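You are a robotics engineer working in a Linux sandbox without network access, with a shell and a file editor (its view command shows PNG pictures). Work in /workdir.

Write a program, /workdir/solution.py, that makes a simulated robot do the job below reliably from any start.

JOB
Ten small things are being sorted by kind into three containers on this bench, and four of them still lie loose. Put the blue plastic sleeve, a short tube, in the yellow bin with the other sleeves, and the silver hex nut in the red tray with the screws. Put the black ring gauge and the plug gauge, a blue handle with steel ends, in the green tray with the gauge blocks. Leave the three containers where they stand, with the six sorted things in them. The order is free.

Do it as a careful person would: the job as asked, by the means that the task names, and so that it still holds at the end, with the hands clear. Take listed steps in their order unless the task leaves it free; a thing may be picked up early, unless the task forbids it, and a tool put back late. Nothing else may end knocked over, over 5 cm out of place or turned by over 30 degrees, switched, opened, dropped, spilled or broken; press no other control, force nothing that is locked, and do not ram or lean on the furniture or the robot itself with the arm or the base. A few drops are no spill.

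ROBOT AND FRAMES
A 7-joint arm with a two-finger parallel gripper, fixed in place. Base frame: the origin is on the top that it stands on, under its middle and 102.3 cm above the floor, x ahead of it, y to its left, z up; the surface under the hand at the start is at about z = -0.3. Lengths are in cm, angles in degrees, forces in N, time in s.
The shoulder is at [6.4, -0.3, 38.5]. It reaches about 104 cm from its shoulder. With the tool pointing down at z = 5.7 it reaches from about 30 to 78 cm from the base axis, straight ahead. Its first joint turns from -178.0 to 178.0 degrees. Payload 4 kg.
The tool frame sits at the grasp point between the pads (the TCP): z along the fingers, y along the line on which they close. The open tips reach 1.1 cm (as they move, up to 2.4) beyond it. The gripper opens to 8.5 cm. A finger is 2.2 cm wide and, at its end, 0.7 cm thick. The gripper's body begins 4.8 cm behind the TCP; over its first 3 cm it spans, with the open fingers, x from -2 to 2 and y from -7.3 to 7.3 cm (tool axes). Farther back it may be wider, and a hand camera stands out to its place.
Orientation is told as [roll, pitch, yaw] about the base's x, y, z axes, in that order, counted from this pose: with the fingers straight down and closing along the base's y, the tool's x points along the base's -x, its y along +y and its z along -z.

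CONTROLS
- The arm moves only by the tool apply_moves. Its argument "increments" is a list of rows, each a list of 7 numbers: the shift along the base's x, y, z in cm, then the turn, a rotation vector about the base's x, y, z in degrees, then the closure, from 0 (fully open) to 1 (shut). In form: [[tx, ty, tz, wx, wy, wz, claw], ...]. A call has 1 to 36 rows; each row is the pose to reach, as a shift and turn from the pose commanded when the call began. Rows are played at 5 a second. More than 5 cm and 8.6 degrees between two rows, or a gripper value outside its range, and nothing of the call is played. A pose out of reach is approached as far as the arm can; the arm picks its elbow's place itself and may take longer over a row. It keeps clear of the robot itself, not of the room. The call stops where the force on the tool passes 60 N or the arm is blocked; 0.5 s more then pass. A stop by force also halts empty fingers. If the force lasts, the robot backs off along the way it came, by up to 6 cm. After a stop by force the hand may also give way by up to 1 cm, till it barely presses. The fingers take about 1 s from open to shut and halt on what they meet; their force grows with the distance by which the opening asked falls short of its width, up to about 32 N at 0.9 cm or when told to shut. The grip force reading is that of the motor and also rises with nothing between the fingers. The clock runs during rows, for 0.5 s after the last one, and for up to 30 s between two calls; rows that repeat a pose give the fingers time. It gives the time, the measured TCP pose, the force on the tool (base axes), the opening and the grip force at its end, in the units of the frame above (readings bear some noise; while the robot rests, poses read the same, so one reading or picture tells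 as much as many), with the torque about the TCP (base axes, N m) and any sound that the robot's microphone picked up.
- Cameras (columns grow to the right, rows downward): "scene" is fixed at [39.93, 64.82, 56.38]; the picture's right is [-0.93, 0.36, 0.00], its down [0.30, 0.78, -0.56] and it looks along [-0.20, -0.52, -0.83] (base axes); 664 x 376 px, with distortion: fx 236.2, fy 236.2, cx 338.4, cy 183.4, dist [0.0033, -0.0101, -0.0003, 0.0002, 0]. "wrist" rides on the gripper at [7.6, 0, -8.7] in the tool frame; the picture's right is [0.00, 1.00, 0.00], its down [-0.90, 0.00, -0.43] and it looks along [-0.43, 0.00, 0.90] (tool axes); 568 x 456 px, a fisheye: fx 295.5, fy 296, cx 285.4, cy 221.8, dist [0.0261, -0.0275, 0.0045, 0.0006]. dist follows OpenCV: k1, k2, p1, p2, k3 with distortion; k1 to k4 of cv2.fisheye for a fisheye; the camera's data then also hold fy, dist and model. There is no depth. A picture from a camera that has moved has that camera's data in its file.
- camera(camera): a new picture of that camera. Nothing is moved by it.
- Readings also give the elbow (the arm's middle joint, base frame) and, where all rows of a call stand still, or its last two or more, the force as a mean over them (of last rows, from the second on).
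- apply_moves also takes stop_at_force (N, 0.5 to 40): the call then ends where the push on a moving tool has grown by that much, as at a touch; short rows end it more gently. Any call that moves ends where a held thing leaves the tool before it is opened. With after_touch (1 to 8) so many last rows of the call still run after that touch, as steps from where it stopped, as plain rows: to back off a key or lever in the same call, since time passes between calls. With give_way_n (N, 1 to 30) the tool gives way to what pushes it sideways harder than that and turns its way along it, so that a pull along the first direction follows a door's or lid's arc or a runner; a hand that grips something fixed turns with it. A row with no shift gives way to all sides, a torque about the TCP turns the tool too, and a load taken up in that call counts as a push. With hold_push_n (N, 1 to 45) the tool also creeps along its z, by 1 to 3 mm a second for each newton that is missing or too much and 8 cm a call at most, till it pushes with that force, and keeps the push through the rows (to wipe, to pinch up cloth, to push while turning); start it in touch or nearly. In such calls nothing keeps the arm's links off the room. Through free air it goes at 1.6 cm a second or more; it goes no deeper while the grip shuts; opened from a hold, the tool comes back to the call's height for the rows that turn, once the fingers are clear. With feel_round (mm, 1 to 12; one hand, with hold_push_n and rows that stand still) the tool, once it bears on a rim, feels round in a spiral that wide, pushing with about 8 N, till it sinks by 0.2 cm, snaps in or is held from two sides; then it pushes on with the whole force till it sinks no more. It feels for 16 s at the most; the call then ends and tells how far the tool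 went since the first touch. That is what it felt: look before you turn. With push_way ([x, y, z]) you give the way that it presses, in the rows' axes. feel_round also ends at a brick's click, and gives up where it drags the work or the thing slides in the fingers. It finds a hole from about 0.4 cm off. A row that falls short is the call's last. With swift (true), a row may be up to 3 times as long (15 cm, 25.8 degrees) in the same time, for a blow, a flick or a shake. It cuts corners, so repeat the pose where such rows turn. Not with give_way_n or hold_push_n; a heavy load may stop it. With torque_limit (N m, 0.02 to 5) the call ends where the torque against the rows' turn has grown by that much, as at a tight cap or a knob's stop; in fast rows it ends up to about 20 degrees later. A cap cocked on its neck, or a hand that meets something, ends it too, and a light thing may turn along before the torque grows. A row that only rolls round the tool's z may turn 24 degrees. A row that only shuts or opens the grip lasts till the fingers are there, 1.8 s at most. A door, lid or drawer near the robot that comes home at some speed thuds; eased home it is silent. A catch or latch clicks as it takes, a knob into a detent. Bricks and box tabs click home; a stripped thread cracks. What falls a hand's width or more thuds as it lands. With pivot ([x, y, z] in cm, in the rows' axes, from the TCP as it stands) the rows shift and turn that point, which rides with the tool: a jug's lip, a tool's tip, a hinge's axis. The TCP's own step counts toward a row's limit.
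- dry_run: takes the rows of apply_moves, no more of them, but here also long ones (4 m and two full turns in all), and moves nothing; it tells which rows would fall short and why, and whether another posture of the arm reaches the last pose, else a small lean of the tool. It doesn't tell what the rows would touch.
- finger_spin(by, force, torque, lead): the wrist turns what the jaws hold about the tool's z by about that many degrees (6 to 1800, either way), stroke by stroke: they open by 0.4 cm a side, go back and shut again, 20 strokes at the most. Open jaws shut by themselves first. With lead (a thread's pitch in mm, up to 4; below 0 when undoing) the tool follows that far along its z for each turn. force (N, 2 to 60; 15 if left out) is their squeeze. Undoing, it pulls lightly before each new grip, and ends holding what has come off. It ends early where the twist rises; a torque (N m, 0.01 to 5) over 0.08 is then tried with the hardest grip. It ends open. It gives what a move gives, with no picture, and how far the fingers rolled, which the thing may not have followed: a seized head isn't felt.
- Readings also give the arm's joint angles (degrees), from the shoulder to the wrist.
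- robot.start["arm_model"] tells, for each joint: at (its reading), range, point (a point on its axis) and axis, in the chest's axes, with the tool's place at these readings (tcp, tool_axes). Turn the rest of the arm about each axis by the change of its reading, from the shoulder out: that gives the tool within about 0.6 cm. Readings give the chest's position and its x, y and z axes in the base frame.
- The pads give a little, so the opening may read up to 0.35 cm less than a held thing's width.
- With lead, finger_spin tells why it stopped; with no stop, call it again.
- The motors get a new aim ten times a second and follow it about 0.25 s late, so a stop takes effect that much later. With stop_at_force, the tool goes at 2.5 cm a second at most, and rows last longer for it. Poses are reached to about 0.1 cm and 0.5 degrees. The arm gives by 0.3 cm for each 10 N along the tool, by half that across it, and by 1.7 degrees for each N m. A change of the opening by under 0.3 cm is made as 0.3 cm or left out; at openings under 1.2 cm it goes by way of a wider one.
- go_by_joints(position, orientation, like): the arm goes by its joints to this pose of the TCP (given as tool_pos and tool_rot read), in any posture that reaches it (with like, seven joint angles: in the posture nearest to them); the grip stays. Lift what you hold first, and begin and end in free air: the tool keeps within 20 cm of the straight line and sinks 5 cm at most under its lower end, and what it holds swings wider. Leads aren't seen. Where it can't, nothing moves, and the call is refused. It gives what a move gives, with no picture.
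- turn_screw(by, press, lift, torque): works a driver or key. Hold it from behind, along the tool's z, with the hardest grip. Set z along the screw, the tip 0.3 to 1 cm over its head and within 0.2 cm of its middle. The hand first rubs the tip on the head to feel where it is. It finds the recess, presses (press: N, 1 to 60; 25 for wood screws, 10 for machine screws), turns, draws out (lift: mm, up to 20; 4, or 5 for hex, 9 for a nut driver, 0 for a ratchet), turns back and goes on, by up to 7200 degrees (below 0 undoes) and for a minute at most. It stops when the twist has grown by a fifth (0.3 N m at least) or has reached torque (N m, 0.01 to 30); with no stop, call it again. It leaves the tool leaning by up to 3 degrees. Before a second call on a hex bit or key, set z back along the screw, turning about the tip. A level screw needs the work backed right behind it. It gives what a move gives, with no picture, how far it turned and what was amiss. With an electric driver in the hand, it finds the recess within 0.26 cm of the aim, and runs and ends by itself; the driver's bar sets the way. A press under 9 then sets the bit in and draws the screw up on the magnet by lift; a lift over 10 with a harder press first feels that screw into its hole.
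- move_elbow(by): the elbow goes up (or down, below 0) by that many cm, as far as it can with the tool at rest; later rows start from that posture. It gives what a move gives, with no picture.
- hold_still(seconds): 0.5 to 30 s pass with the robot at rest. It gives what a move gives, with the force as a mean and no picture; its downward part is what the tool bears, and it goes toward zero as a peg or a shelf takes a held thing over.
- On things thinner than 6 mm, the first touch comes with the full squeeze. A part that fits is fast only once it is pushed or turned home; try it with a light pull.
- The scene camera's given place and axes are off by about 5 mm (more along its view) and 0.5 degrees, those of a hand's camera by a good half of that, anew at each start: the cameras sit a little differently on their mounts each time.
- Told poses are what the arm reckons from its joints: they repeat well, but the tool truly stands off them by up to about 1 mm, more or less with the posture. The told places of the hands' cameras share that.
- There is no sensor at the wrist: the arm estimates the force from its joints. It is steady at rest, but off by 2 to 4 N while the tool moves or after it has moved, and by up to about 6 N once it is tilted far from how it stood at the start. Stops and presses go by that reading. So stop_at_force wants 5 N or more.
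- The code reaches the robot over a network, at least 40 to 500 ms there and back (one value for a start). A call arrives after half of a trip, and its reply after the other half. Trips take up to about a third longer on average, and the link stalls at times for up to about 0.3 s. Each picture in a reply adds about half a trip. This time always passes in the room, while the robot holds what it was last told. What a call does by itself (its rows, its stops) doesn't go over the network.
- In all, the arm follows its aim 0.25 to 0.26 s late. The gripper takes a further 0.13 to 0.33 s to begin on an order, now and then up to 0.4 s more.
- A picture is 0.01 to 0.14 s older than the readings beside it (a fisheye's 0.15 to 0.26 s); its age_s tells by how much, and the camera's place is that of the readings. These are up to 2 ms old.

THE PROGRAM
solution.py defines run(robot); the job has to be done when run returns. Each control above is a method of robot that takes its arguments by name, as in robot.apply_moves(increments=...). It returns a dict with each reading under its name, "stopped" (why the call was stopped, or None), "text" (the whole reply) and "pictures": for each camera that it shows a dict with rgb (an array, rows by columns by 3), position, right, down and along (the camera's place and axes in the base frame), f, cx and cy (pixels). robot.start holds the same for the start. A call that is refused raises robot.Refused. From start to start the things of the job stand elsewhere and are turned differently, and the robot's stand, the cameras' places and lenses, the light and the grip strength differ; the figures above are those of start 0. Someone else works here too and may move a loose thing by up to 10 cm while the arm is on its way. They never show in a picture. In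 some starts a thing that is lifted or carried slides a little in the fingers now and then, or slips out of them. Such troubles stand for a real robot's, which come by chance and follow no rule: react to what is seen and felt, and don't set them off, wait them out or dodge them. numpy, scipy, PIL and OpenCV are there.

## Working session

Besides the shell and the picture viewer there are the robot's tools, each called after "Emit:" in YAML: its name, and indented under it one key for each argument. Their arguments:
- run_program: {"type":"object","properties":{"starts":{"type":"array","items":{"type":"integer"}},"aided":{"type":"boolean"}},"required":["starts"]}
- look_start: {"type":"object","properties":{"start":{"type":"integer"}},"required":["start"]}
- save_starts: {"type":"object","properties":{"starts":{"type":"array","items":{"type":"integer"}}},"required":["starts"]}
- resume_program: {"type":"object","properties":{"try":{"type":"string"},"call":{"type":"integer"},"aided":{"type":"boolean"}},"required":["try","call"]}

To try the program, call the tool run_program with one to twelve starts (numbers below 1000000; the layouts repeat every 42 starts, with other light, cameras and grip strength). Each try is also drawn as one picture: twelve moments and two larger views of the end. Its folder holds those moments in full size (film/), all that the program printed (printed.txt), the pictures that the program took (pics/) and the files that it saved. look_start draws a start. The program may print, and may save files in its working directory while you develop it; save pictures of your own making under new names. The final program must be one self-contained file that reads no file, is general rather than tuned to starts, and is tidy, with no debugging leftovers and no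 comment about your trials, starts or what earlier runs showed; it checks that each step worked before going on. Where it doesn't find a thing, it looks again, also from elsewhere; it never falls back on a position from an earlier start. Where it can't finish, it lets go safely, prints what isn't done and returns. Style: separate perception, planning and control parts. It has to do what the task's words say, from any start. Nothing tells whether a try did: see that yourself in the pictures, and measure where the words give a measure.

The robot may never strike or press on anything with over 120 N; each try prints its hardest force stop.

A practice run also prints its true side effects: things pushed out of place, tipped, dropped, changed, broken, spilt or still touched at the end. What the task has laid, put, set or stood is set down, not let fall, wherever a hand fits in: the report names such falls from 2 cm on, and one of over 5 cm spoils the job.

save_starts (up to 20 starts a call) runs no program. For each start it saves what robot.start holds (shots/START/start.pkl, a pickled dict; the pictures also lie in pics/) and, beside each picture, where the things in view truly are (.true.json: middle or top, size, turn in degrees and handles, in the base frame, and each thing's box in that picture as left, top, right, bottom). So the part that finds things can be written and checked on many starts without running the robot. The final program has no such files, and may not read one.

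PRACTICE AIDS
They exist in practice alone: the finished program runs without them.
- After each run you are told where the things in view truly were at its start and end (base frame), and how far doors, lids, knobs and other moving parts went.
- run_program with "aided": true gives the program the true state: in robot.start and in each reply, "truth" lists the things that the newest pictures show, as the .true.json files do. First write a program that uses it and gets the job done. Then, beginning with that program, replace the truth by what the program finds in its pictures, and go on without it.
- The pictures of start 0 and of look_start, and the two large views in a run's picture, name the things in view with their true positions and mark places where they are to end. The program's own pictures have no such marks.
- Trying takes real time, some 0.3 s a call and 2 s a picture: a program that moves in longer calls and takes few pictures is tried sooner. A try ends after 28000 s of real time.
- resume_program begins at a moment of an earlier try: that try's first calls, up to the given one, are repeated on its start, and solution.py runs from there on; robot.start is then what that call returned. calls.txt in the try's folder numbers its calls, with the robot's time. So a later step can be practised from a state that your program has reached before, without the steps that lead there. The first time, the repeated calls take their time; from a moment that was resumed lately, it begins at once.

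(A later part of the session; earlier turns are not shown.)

View /workdir/dev/m1.png

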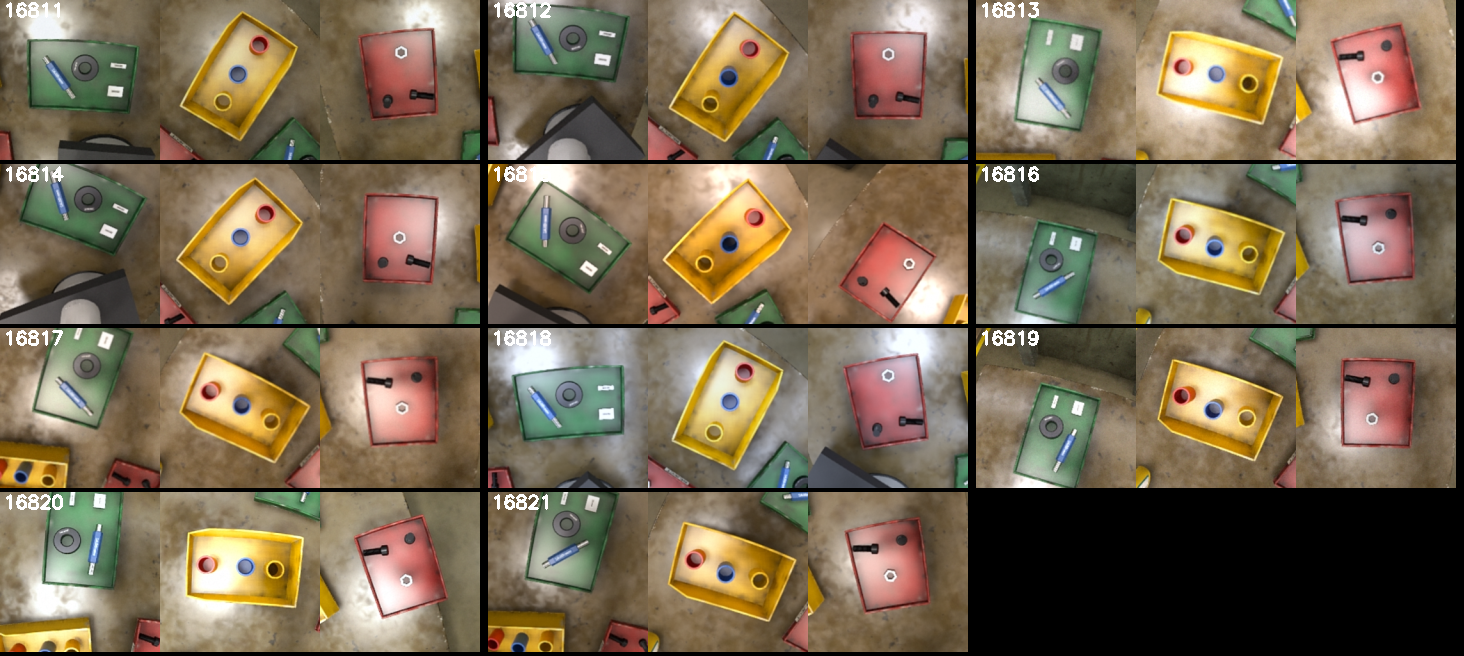

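Emit:
run_program:
  starts: [16822,16823,16824,16825,16826,16827,16828,16829,16830,16831]

```text
start 16822: the program ran to its end; ended at 240 s after 131 calls; force stops 0; side effects: none; picture: runs/034_start16822/film.png
truly, at the start (base frame, cm): protective sleeve middle [19.4, -25.7, 2.5], turned 68.0 degrees; yellow parts bin top [56.2, -23.9, 0.2], turned 149.0 degrees; hex nut middle [12.7, -23.7, 0.6], turned -76.0 degrees; reject tray top [36.4, -46.3, 0.3], turned 139.0 degrees; ring gauge middle [76.5, -23.2, 0.8], turned 65.0 degrees; pass tray top [72.6, -47.6, 0.3], turned 139.0 degrees; plug gauge middle [85.2, -30.7, 0.8], turned -114.0 degrees; reject tray middle [36.4, -46.3, 1.0], turned 139.0 degrees; cap screw middle [38.2, -52.6, 2.5], turned 139.0 degrees; cap screw middle [43.1, -46.4, 1.3], turned 139.0 degrees; protective sleeve middle [52.6, -29.8, 2.9], turned 139.0 degrees; parts bin middle [56.2, -23.9, 4.1], turned 149.0 degrees; spray bottle trigger middle [43.1, 1.1, 22.4], turned to -0.0 degrees (shut 0.0, open 20.0)
truly, at the end (base frame, cm): protective sleeve middle [56.2, -24.0, 2.9], turned -56.0 degrees; yellow parts bin top [56.2, -23.9, 0.2], turned 149.0 degrees; hex nut middle [36.3, -45.0, 1.1], turned -32.0 degrees; reject tray top [36.4, -46.3, 0.3], turned 139.0 degrees; ring gauge middle [70.9, -42.2, 1.3], turned 105.0 degrees; pass tray top [72.6, -47.6, 0.3], turned 139.0 degrees; plug gauge middle [68.1, -47.6, 1.3], turned 151.0 degrees; cap screw middle [38.2, -52.6, 2.5], turned 139.0 degrees; cap screw middle [43.1, -46.4, 1.3], turned 139.0 degrees; reject tray middle [36.4, -46.3, 1.0], turned 139.0 degrees; protective sleeve middle [52.6, -29.8, 2.9], turned 139.0 degrees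; parts bin middle [56.2, -23.9, 4.1], turned 149.0 degrees
truly, parts that move: spray bottle trigger turns from 0 (shut) to 20 (open) degrees: -0 at the start, -0 to -0 on the way, -0 at the end
The sleeve: the move was stopped: stopped in row 6: the held thing left the tool; the commanded pose is now the measured one.
The hex nut: it no longer lies where it was seen.

start 16823: the program ran to its end; ended at 219 s after 112 calls; force stops 0; side effects: none; picture: runs/034_start16823/film.png
truly, at the start (base frame, cm): protective sleeve middle [58.4, 35.7, 2.5], turned -150.0 degrees; yellow parts bin top [51.6, 3.2, 0.3], turned 54.0 degrees; hex nut middle [59.0, 47.7, 0.6], turned -28.0 degrees; reject tray top [30.8, 24.7, 0.4], turned 44.0 degrees; ring gauge middle [41.7, -14.9, 0.9], turned 118.0 degrees; pass tray top [26.7, -11.3, 0.4], turned 44.0 degrees; plug gauge middle [30.2, -33.9, 0.8], turned -97.0 degrees; protective sleeve middle [57.3, -0.9, 2.9], turned 44.0 degrees; parts bin middle [51.6, 3.2, 4.1], turned 54.0 degrees; pass tray middle [26.7, -11.3, 1.1], turned 44.0 degrees; gauge block middle [23.0, -19.0, 0.8], turned 44.0 degrees; protective sleeve middle [46.0, 7.3, 2.9], turned 44.0 degrees; gauge block middle [18.8, -14.7, 0.8], turned 44.0 degrees
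truly, at the end (base frame, cm): protective sleeve middle [51.8, 3.4, 2.9], turned 94.0 degrees; yellow parts bin top [51.6, 3.2, 0.3], turned 54.0 degrees; hex nut middle [33.1, 27.3, 1.1], turned -112.0 degrees; reject tray top [30.8, 24.7, 0.4], turned 44.0 degrees; ring gauge middle [27.6, -13.1, 1.4], turned 71.0 degrees; pass tray top [26.7, -11.3, 0.4], turned 44.0 degrees; plug gauge middle [31.2, -8.1, 1.3], turned -7.0 degrees; cap screw middle [24.4, 23.4, 2.6], turned 44.0 degrees; cap screw middle [30.2, 18.0, 1.4], turned 44.0 degrees; reject tray middle [30.8, 24.7, 1.1], turned 44.0 degrees; protective sleeve middle [46.0, 7.3, 2.9], turned 44.0 degrees; parts bin middle [51.6, 3.2, 4.1], turned 54.0 degrees
truly, parts that move: spray bottle trigger turns from 0 (shut) to 20 (open) degrees: -0 at the start, -0 to -0 on the way, -0 at the end
The plug gauge: it no longer lies where it was seen.

start 16824: the program ran to its end; ended at 228 s after 108 calls; force stops 0; side effects: none; picture: runs/034_start16824/film.png
truly, at the start (base frame, cm): protective sleeve middle [47.3, -32.1, 1.7], turned 33.0 degrees; yellow parts bin top [31.2, -30.3, -0.6], turned 12.0 degrees; hex nut middle [57.5, -8.3, -0.2], turned -62.0 degrees; reject tray top [30.3, -0.4, -0.5], turned 2.0 degrees; ring gauge middle [16.0, -44.7, 0.0], turned 10.0 degrees; pass tray top [3.0, -24.2, -0.5], turned 2.0 degrees; plug gauge middle [0.7, -45.2, 0.0], turned -30.0 degrees; protective sleeve middle [32.6, -37.2, 2.1], turned 2.0 degrees; parts bin middle [31.2, -30.3, 3.3], turned 12.0 degrees; pass tray middle [3.0, -24.2, 0.2], turned 2.0 degrees; gauge block middle [-4.9, -27.4, 0.0], turned 2.0 degrees; protective sleeve middle [29.8, -23.5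, 2.1], turned 2.0 degrees
truly, at the end (base frame, cm): protective sleeve middle [31.1, -30.2, 2.1], turned -97.0 degrees; yellow parts bin top [31.2, -30.3, -0.6], turned 12.0 degrees; hex nut middle [35.2, -1.0, 0.3], turned -62.0 degrees; reject tray top [30.3, -0.4, -0.5], turned 2.0 degrees; ring gauge middle [2.1, -26.0, 0.5], turned -27.0 degrees; pass tray top [3.0, -24.2, -0.5], turned 2.0 degrees; plug gauge middle [8.3, -24.3, 0.5], turned -50.0 degrees; cap screw middle [24.7, 3.0, 1.7], turned 2.0 degrees; cap screw middle [25.4, -4.9, 0.5], turned 2.0 degrees; reject tray middle [30.3, -0.4, 0.2], turned 2.0 degrees; protective sleeve middle [29.8, -23.5, 2.1], turned 2.0 degrees; parts bin middle [31.2, -30.3, 3.3], turned 12.0 degrees
truly, parts that move: spray bottle trigger turns from 0 (shut) to 20 (open) degrees: -0 at the start, -0 to -0 on the way, -0 at the end

start 16825: the program ran to its end; ended at 201 s after 105 calls; force stops 0; side effects: none; picture: runs/034_start16825/film.png
truly, at the start (base frame, cm): protective sleeve middle [32.1, 5.2, 2.0], turned -30.0 degrees; yellow parts bin top [52.5, 14.1, -0.3], turned -175.0 degrees; hex nut middle [38.4, 3.8, 0.1], turned 122.0 degrees; reject tray top [49.9, -15.8, -0.2], turned 175.0 degrees; ring gauge middle [70.4, 28.5, 0.3], turned -58.0 degrees; pass tray top [79.8, 4.8, -0.2], turned 175.0 degrees; plug gauge middle [82.6, 24.8, 0.3], turned -174.0 degrees; cap screw middle [55.1, -19.7, 2.0], turned 175.0 degrees; cap screw middle [55.3, -11.8, 0.8], turned 175.0 degrees; reject tray middle [49.9, -15.8, 0.5], turned 175.0 degrees; protective sleeve middle [53.1, 7.2, 2.4], turned 175.0 degrees; parts bin middle [52.5, 14.1, 3.6], turned -175.0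 degrees
truly, at the end (base frame, cm): protective sleeve middle [51.8, 14.0, 2.4], turned -80.0 degrees; yellow parts bin top [52.5, 14.1, -0.3], turned -175.0 degrees; hex nut middle [49.2, -14.9, 0.6], turned 173.0 degrees; reject tray top [49.9, -15.8, -0.2], turned 175.0 degrees; ring gauge middle [80.6, 2.6, 0.8], turned -128.0 degrees; pass tray top [79.8, 4.8, -0.2], turned 175.0 degrees; plug gauge middle [74.7, 4.4, 0.8], turned -134.0 degrees; cap screw middle [55.1, -19.7, 2.0], turned 175.0 degrees; cap screw middle [55.4, -11.8, 0.8], turned 175.0 degrees; reject tray middle [49.9, -15.8, 0.5], turned 175.0 degrees; protective sleeve middle [53.1, 7.2, 2.4], turned 175.0 degrees; parts bin middle [52.5, 14.1, 3.6], turned -175.0 degrees
truly, parts that move: spray bottle trigger turns from 0 (shut) to 20 (open) degrees: -0 at the start, -0 to -0 on the way, -0 at the end

start 16826: the program ran to its end; ended at 245 s after 125 calls; force stops 0; side effects: none; picture: runs/034_start16826/film.png
truly, at the start (base frame, cm): protective sleeve middle [27.4, 22.9, 2.6], turned 101.0 degrees; yellow parts bin top [55.0, 29.0, 0.3], turned -166.0 degrees; hex nut middle [28.3, -7.2, 0.7], turned 142.0 degrees; reject tray top [57.1, -0.9, 0.4], turned -176.0 degrees; ring gauge middle [73.9, 37.3, 0.9], turned 87.0 degrees; pass tray top [83.4, 24.0, 0.4], turned -176.0 degrees; plug gauge middle [94.3, 44.4, 0.9], turned 66.0 degrees; spray bottle trigger middle [28.1, 37.1, 22.5], turned to -0.0 degrees (shut 0.0, open 20.0); spray bottle middle [24.4, 36.8, 13.4], turned -176.0 degrees; protective sleeve middle [53.3, 35.8, 3.0], turned -176.0 degrees; parts bin middle [55.0, 29.0, 4.2], turned -166.0 degrees; protective sleeve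 middle [56.7, 22.2, 3.0], turned -176.0 degrees
truly, at the end (base frame, cm): protective sleeve middle [55.1, 29.3, 3.0], turned 31.0 degrees; yellow parts bin top [55.0, 29.0, 0.3], turned -166.0 degrees; hex nut middle [55.1, -1.1, 1.2], turned -168.0 degrees; reject tray top [57.1, -0.9, 0.4], turned -176.0 degrees; ring gauge middle [85.5, 24.6, 1.4], turned -3.0 degrees; pass tray top [83.4, 24.0, 0.4], turned -176.0 degrees; plug gauge middle [78.9, 24.3, 1.4], turned 57.0 degrees; reject tray middle [57.1, -0.9, 1.1], turned -176.0 degrees; cap screw middle [62.9, -4.0, 2.6], turned -176.0 degrees; cap screw middle [61.9, 3.8, 1.4], turned -176.0 degrees; protective sleeve middle [56.7, 22.2, 3.0], turned -176.0 degrees; parts bin middle [55.0, 29.0, 4.2], turned -166.0 degrees
truly, parts that move: spray bottle trigger turns from 0 (shut) to 20 (open) degrees: -0 at the start, -0 to -0 on the way, -0 at the end
The plug gauge: the arm fell short of its aim.
Taking the plug gauge back: the move was stopped: stopped in row 1: the arm was blocked (forearm on something outside); the commanded pose is now the measured one.

start 16827: the program ran to its end; ended at 296 s after 123 calls; force stops 0; side effects: none; picture: runs/034_start16827/film.png
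truly, at the start (base frame, cm): protective sleeve middle [21.6, 20.5, 2.5], turned -20.0 degrees; yellow parts bin top [58.2, 32.8, 0.2], turned -171.0 degrees; hex nut middle [40.0, 6.6, 0.6], turned 33.0 degrees; reject tray top [57.6, 2.8, 0.3], turned 179.0 degrees; ring gauge middle [76.8, 47.8, 0.8], turned -97.0 degrees; pass tray top [86.0, 25.3, 0.3], turned 179.0 degrees; plug gauge middle [94.7, 38.4, 0.8], turned -22.0 degrees; spray bottle trigger middle [32.0, 43.3, 22.4], turned to -0.0 degrees (shut 0.0, open 20.0); spray bottle middle [28.3, 43.4, 13.3], turned 179.0 degrees; protective sleeve middle [57.1, 39.7, 2.9], turned 179.0 degrees; parts bin middle [58.2, 32.8, 4.1], turned -171.0 degrees; protective sleeve middle [59.3, 25.9, 2.9], turned 179.0 degrees; oil can middle [3.2, 38.9, 9.1], turned -151.0 degrees
truly, at the end (base frame, cm): protective sleeve middle [57.1, 32.8, 2.9], turned -20.0 degrees; yellow parts bin top [58.2, 32.8, 0.2], turned -171.0 degrees; hex nut middle [56.5, 4.0, 1.1], turned 13.0 degrees; reject tray top [57.6, 2.8, 0.3], turned 179.0 degrees; ring gauge middle [87.1, 27.5, 1.3], turned -87.0 degrees; pass tray top [85.7, 25.1, 0.3], turned -179.0 degrees; plug gauge middle [82.4, 24.3, 1.3], turned -36.0 degrees; cap screw middle [63.1, -0.8, 2.5], turned 179.0 degrees; reject tray middle [57.6, 2.8, 1.0], turned 179.0 degrees; cap screw middle [62.8, 7.1, 1.3], turned 179.0 degrees; protective sleeve middle [59.3, 25.9, 2.9], turned 179.0 degrees; parts bin middle [58.2, 32.8, 4.1], turned -171.0 degrees
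truly, parts that move: spray bottle trigger turns from 0 (shut) to 20 (open) degrees: -0 at the start, -0 to -0 on the way, -0 at the end

start 16828: the program ran to its end; ended at 235 s after 105 calls; force stops 0; side effects: none; picture: runs/034_start16828/film.png
truly, at the start (base frame, cm): protective sleeve middle [34.6, 38.4, 2.1], turned -25.0 degrees; yellow parts bin top [53.3, 32.8, -0.2], turned -164.0 degrees; hex nut middle [15.8, -0.1, 0.2], turned -40.0 degrees; reject tray top [56.6, 2.9, -0.1], turned -174.0 degrees; ring gauge middle [73.0, 42.1, 0.4], turned -112.0 degrees; pass tray top [81.9, 28.8, -0.1], turned -174.0 degrees; plug gauge middle [103.1, 31.3, 0.4], turned 130.0 degrees; protective sleeve middle [55.3, 26.0, 2.5], turned -174.0 degrees; parts bin middle [53.3, 32.8, 3.7], turned -164.0 degrees; cap screw middle [61.2, 7.9, 0.9], turned -174.0 degrees; spray bottle trigger middle [26.0, 39.8, 21.9], turned to -0.0 degrees (shut 0.0, open 20.0); reject tray middle [56.6, 2.9, 0.6], turned -174.0 degrees; cap screw middle [62.4, 0.1, 2.1], turned -174.0 degrees; protective sleeve middle [51.4, 39.5, 2.5], turned -174.0 degrees
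truly, at the end (base frame, cm): protective sleeve middle [52.8, 33.6, 2.5], turned 5.0 degrees; yellow parts bin top [53.3, 32.8, -0.2], turned -164.0 degrees; hex nut middle [53.6, 0.7, 0.7], turned -40.0 degrees; reject tray top [56.6, 2.9, -0.1], turned -174.0 degrees; ring gauge middle [75.8, 29.2, 0.9], turned -157.0 degrees; pass tray top [81.9, 28.8, -0.1], turned -174.0 degrees; plug gauge middle [103.1, 31.3, 0.4], turned 130.0 degrees; cap screw middle [62.4, 0.1, 2.1], turned -174.0 degrees; cap screw middle [61.2, 7.9, 0.9], turned -174.0 degrees; reject tray middle [56.6, 2.9, 0.6], turned -174.0 degrees; protective sleeve middle [55.3, 26.0, 2.5], turned -174.0 degrees; parts bin middle [53.3, 32.8, 3.7], turned -164.0 degrees
truly, parts that move: spray bottle trigger turns from 0 (shut) to 20 (open) degrees: -0 at the start, -0 to -0 on the way, -0 at the end
The plug gauge: the hand can't get at it.
The plug gauge: the hand can't get at it.
The plug gauge: the hand can't get at it.
Not done: the plug gauge isn't in the green tray.

start 16829: the program ran to its end; ended at 281 s after 123 calls; force stops 0; side effects: none; picture: runs/034_start16829/film.png
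truly, at the start (base frame, cm): protective sleeve middle [31.7, 27.9, 1.7], turned 0.0 degrees; yellow parts bin top [62.1, 25.8, -0.6], turned -171.0 degrees; hex nut middle [23.5, 16.0, -0.2], turned -115.0 degrees; reject tray top [61.9, -4.2, -0.5], turned 179.0 degrees; ring gauge middle [85.8, 38.8, 0.0], turned 38.0 degrees; pass tray top [90.1, 18.5, -0.5], turned 179.0 degrees; plug gauge middle [93.2, 37.3, 0.0], turned -85.0 degrees; cap screw middle [67.3, -7.8, 1.7], turned 179.0 degrees; reject tray middle [61.9, -4.2, 0.2], turned 179.0 degrees; cap screw middle [67.0, 0.1, 0.5], turned 179.0 degrees
truly, at the end (base frame, cm): protective sleeve middle [62.3, 25.6, 2.1], turned 130.0 degrees; yellow parts bin top [62.2, 25.8, -0.6], turned -171.0 degrees; hex nut middle [59.8, -4.2, 0.3], turned -165.0 degrees; reject tray top [61.9, -4.2, -0.5], turned 179.0 degrees; ring gauge middle [84.2, 18.7, 0.5], turned -2.0 degrees; pass tray top [90.1, 18.5, -0.5], turned 179.0 degrees; plug gauge middle [92.8, 17.3, 0.5], turned -156.0 degrees; cap screw middle [67.3, -7.8, 1.7], turned 179.0 degrees; cap screw middle [67.0, 0.1, 0.5], turned 179.0 degrees; reject tray middle [61.9, -4.2, 0.2], turned 179.0 degrees; protective sleeve middle [63.3, 18.9, 2.1], turned 179.0 degrees; parts bin middle [62.2, 25.8, 3.3], turned -171.0 degrees
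truly, parts that move: spray bottle trigger turns from 0 (shut) to 20 (open) degrees: -0 at the start, -0 to -0 on the way, -0 at the end
The plug gauge: the fingers shut to 0.7 cm, not to its width.

start 16830: the program ran to its end; ended at 240 s after 108 calls; force stops 0; side effects: none; picture: runs/034_start16830/film.png
truly, at the start (base frame, cm): protective sleeve middle [27.4, 36.5, 2.5], turned -40.0 degrees; yellow parts bin top [42.3, 29.6, 0.3], turned -164.0 degrees; hex nut middle [31.3, -0.4, 0.6], turned 4.0 degrees; reject tray top [45.6, -0.2, 0.4], turned -174.0 degrees; ring gauge middle [60.9, 37.4, 0.9], turned -9.0 degrees; pass tray top [70.9, 25.7, 0.4], turned -174.0 degrees; plug gauge middle [75.4, 44.8, 0.8], turned -12.0 degrees; cap screw middle [51.4, -3.1, 2.6], turned -174.0 degrees; cap screw middle [50.1, 4.7, 1.4], turned -174.0 degrees; reject tray middle [45.6, -0.2, 1.1], turned -174.0 degrees; protective sleeve middle [44.3, 22.9, 2.9], turned -174.0 degrees
truly, at the end (base frame, cm): protective sleeve middle [41.9, 30.7, 2.9], turned 0.0 degrees; yellow parts bin top [42.3, 29.6, 0.3], turned -164.0 degrees; hex nut middle [43.5, -0.5, 1.1], turned 4.0 degrees; reject tray top [45.6, -0.2, 0.4], turned -174.0 degrees; ring gauge middle [72.2, 24.0, 1.4], turned -139.0 degrees; pass tray top [70.9, 25.7, 0.4], turned -174.0 degrees; plug gauge middle [66.3, 25.5, 1.3], turned 59.0 degrees; reject tray middle [45.6, -0.2, 1.1], turned -174.0 degrees; cap screw middle [51.4, -3.1, 2.6], turned -174.0 degrees; cap screw middle [50.1, 4.7, 1.4], turned -174.0 degrees; protective sleeve middle [44.3, 22.9, 2.9], turned -174.0 degrees; parts bin middle [42.3, 29.6, 4.1], turned -164.0 degrees
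truly, parts that move: spray bottle trigger turns from 0 (shut) to 20 (open) degrees: -0 at the start, -0 to -0 on the way, -0 at the end

start 16831: the program ran to its end; ended at 233 s after 120 calls; force stops 0; side effects: none; picture: runs/034_start16831/film.png
truly, at the start (base frame, cm): protective sleeve middle [39.8, 4.9, 2.0], turned -103.0 degrees; hex nut middle [35.8, -1.2, 0.1], turned 64.0 degrees; reject tray top [24.9, -30.1, -0.1], turned 133.0 degrees; ring gauge middle [68.3, -16.0, 0.4], turned 178.0 degrees; pass tray top [60.8, -35.1, -0.1], turned 133.0 degrees; plug gauge middle [75.0, -50.6, 0.3], turned -93.0 degrees; cap screw middle [26.0, -36.5, 2.1], turned 133.0 degrees; cap screw middle [31.6, -30.9, 0.9], turned 133.0 degrees; reject tray middle [24.9, -30.1, 0.6], turned 133.0 degrees; protective sleeve middle [42.7, -15.4, 2.4], turned 133.0 degrees; pass tray middle [60.8, -35.1, 0.6], turned 133.0 degrees; gauge block middle [64.0, -43.0, 0.3], turned 133.0 degrees
truly, at the end (base frame, cm): protective sleeve middle [47.5, -8.9, 2.4], turned -92.0 degrees; yellow parts bin top [46.9, -9.8, -0.2], turned 143.0 degrees; hex nut middle [23.9, -28.4, 0.6], turned 70.0 degrees; reject tray top [24.9, -30.1, -0.1], turned 133.0 degrees; ring gauge middle [60.4, -37.1, 0.9], turned 48.0 degrees; pass tray top [60.8, -35.1, -0.1], turned 133.0 degrees; plug gauge middle [58.1, -31.6, 0.8], turned 8.0 degrees; cap screw middle [26.0, -36.5, 2.1], turned 133.0 degrees; cap screw middle [31.6, -30.9, 0.9], turned 133.0 degrees; reject tray middle [24.9, -30.1, 0.6], turned 133.0 degrees; protective sleeve middle [42.7, -15.4, 2.4], turned 133.0 degrees; parts bin middle [46.9, -9.8, 3.6], turned 143.0 degrees
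truly, parts that move: spray bottle trigger turns from 0 (shut) to 20 (open) degrees: -0 at the start, -0 to -0 on the way, -0 at the end
The hex nut: the move was stopped: stopped in row 3: the held thing left the tool; the commanded pose is now the measured one.
The ring gauge: the move was stopped: stopped in row 10: the held thing left the tool; the commanded pose is now the measured one.
```

```bash
cd /workdir/runs/034_start16826 && ls . film pics | head -120; cut -c1-220 calls.txt | sed -n 1,130p
```

```text
.:
calls.txt
film
film.png
pics
printed.txt
solution.py

film:
00_0s.png
01_11s.png
02_39s.png
03_54s.png
04_74s.png
05_91s.png
06_111s.png
07_134s.png
08_161s.png
09_179s.png
10_213s.png
11_245s.png

pics:
000_scene.json
000_scene.png
000_wrist.json
000_wrist.png
004_scene.json
004_scene.png
005_wrist.json
005_wrist.png
007_wrist.json
007_wrist.png
010_wrist.json
010_wrist.png
013_wrist.json
013_wrist.png
015_wrist.json
015_wrist.png
018_wrist.json
018_wrist.png
020_wrist.json
020_wrist.png
023_wrist.json
023_wrist.png
025_wrist.json
025_wrist.png
042_wrist.json
042_wrist.png
046_wrist.json
046_wrist.png
062_wrist.json
062_wrist.png
065_wrist.json
065_wrist.png
068_wrist.json
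068_wrist.png
082_wrist.json
082_wrist.png
084_wrist.json
084_wrist.png
089_wrist.json
089_wrist.png
104_wrist.json
104_wrist.png
107_wrist.json
107_wrist.png
126_wrist.json
126_wrist.png
128_wrist.json
128_wrist.png
133_wrist.json
133_wrist.png
147_wrist.json
147_wrist.png
150_wrist.json
150_wrist.png
152_wrist.json
152_wrist.png
154_wrist.json
154_wrist.png
1 2.8 s apply_moves
2 5.8 s apply_moves
3 6.0 s camera
4 7.3 s camera
5 10.9 s apply_moves
6 11.0 s camera
7 15.4 s apply_moves
8 15.5 s camera
9 21.1 s apply_moves
10 21.2 s camera
11 25.7 s apply_moves
12 25.8 s camera
13 30.2 s apply_moves
14 30.3 s camera
15 34.7 s apply_moves
16 34.8 s camera
17 39.0 s apply_moves
18 39.1 s camera
19 43.3 s apply_moves
20 43.4 s camera
21 47.9 s apply_moves
22 51.4 s apply_moves
23 53.9 s apply_moves
24 56.7 s apply_moves
25 57.9 s apply_moves
26 62.4 s apply_moves
27 64.8 s apply_moves
28 68.0 s apply_moves
29 69.3 s apply_moves
30 74.5 s apply_moves
31 76.7 s apply_moves
32 76.8 s camera
33 80.0 s apply_moves
34 81.5 s apply_moves
35 81.6 s camera
36 84.4 s apply_moves
37 85.6 s apply_moves
38 86.8 s apply_moves
39 90.9 s apply_moves
40 92.2 s move_elbow
41 96.6 s apply_moves
42 98.8 s apply_moves
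43 100.2 s apply_moves
44 102.2 s apply_moves
45 105.0 s apply_moves
46 106.6 s apply_moves
47 106.7 s camera
48 110.8 s apply_moves
49 110.9 s camera
50 113.2 s apply_moves
51 114.8 s apply_moves
52 114.9 s camera
53 117.7 s apply_moves
54 118.9 s apply_moves
55 120.1 s apply_moves
56 123.5 s apply_moves
57 125.6 s apply_moves
58 127.6 s apply_moves
59 129.0 s apply_moves
60 130.2 s apply_moves
61 132.1 s apply_moves
62 133.9 s apply_moves
63 134.0 s camera
64 138.6 s apply_moves
65 138.7 s camera
66 141.6 s apply_moves
67 143.4 s apply_moves
68 144.8 s apply_moves
69 144.9 s camera
70 148.1 s apply_moves
71 152.6 s apply_moves
72 155.0 s apply_moves
73 157.8 s apply_moves
74 158.7 s apply_moves
75 161.1 s move_elbow
76 163.1 s apply_moves
77 164.5 s apply_moves
78 165.9 s apply_moves
79 167.9 s apply_moves
80 169.8 s apply_moves
81 169.8 s camera
82 173.1 s apply_moves
83 175.3 s apply_moves
84 175.4 s camera
85 179.1 s apply_moves
86 180.3 s apply_moves
87 181.7 s apply_moves
88 184.2 s apply_moves
89 186.1 s move_elbow
90 188.5 s apply_moves
91 191.1 s move_elbow
92 192.3 s apply_moves
93 194.3 s apply_moves
94 196.6 s apply_moves
95 198.2 s apply_moves
96 199.8 s apply_moves
97 201.7 s apply_moves
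98 203.1 s apply_moves
99 205.1 s apply_moves
100 205.2 s camera
101 207.7 s apply_moves
102 207.9 s camera
103 210.0 s apply_moves
104 212.0 s apply_moves
105 213.2 s apply_moves
106 213.3 s camera
107 216.3 s apply_moves
108 217.5 s apply_moves
109 218.7 s apply_moves
110 221.1 s apply_moves
111 223.1 s apply_moves
112 224.8 s apply_moves
113 226.8 s apply_moves
114 229.1 s apply_moves
115 230.5 s apply_moves
116 231.7 s apply_moves
117 233.6 s apply_moves
118 235.0 s apply_moves
119 235.1 s camera
120 238.2 s apply_moves
121 238.3 s camera
122 241.6 s apply_moves
123 241.7 s camera
124 245.0 s apply_moves
125 245.1 s camera
```

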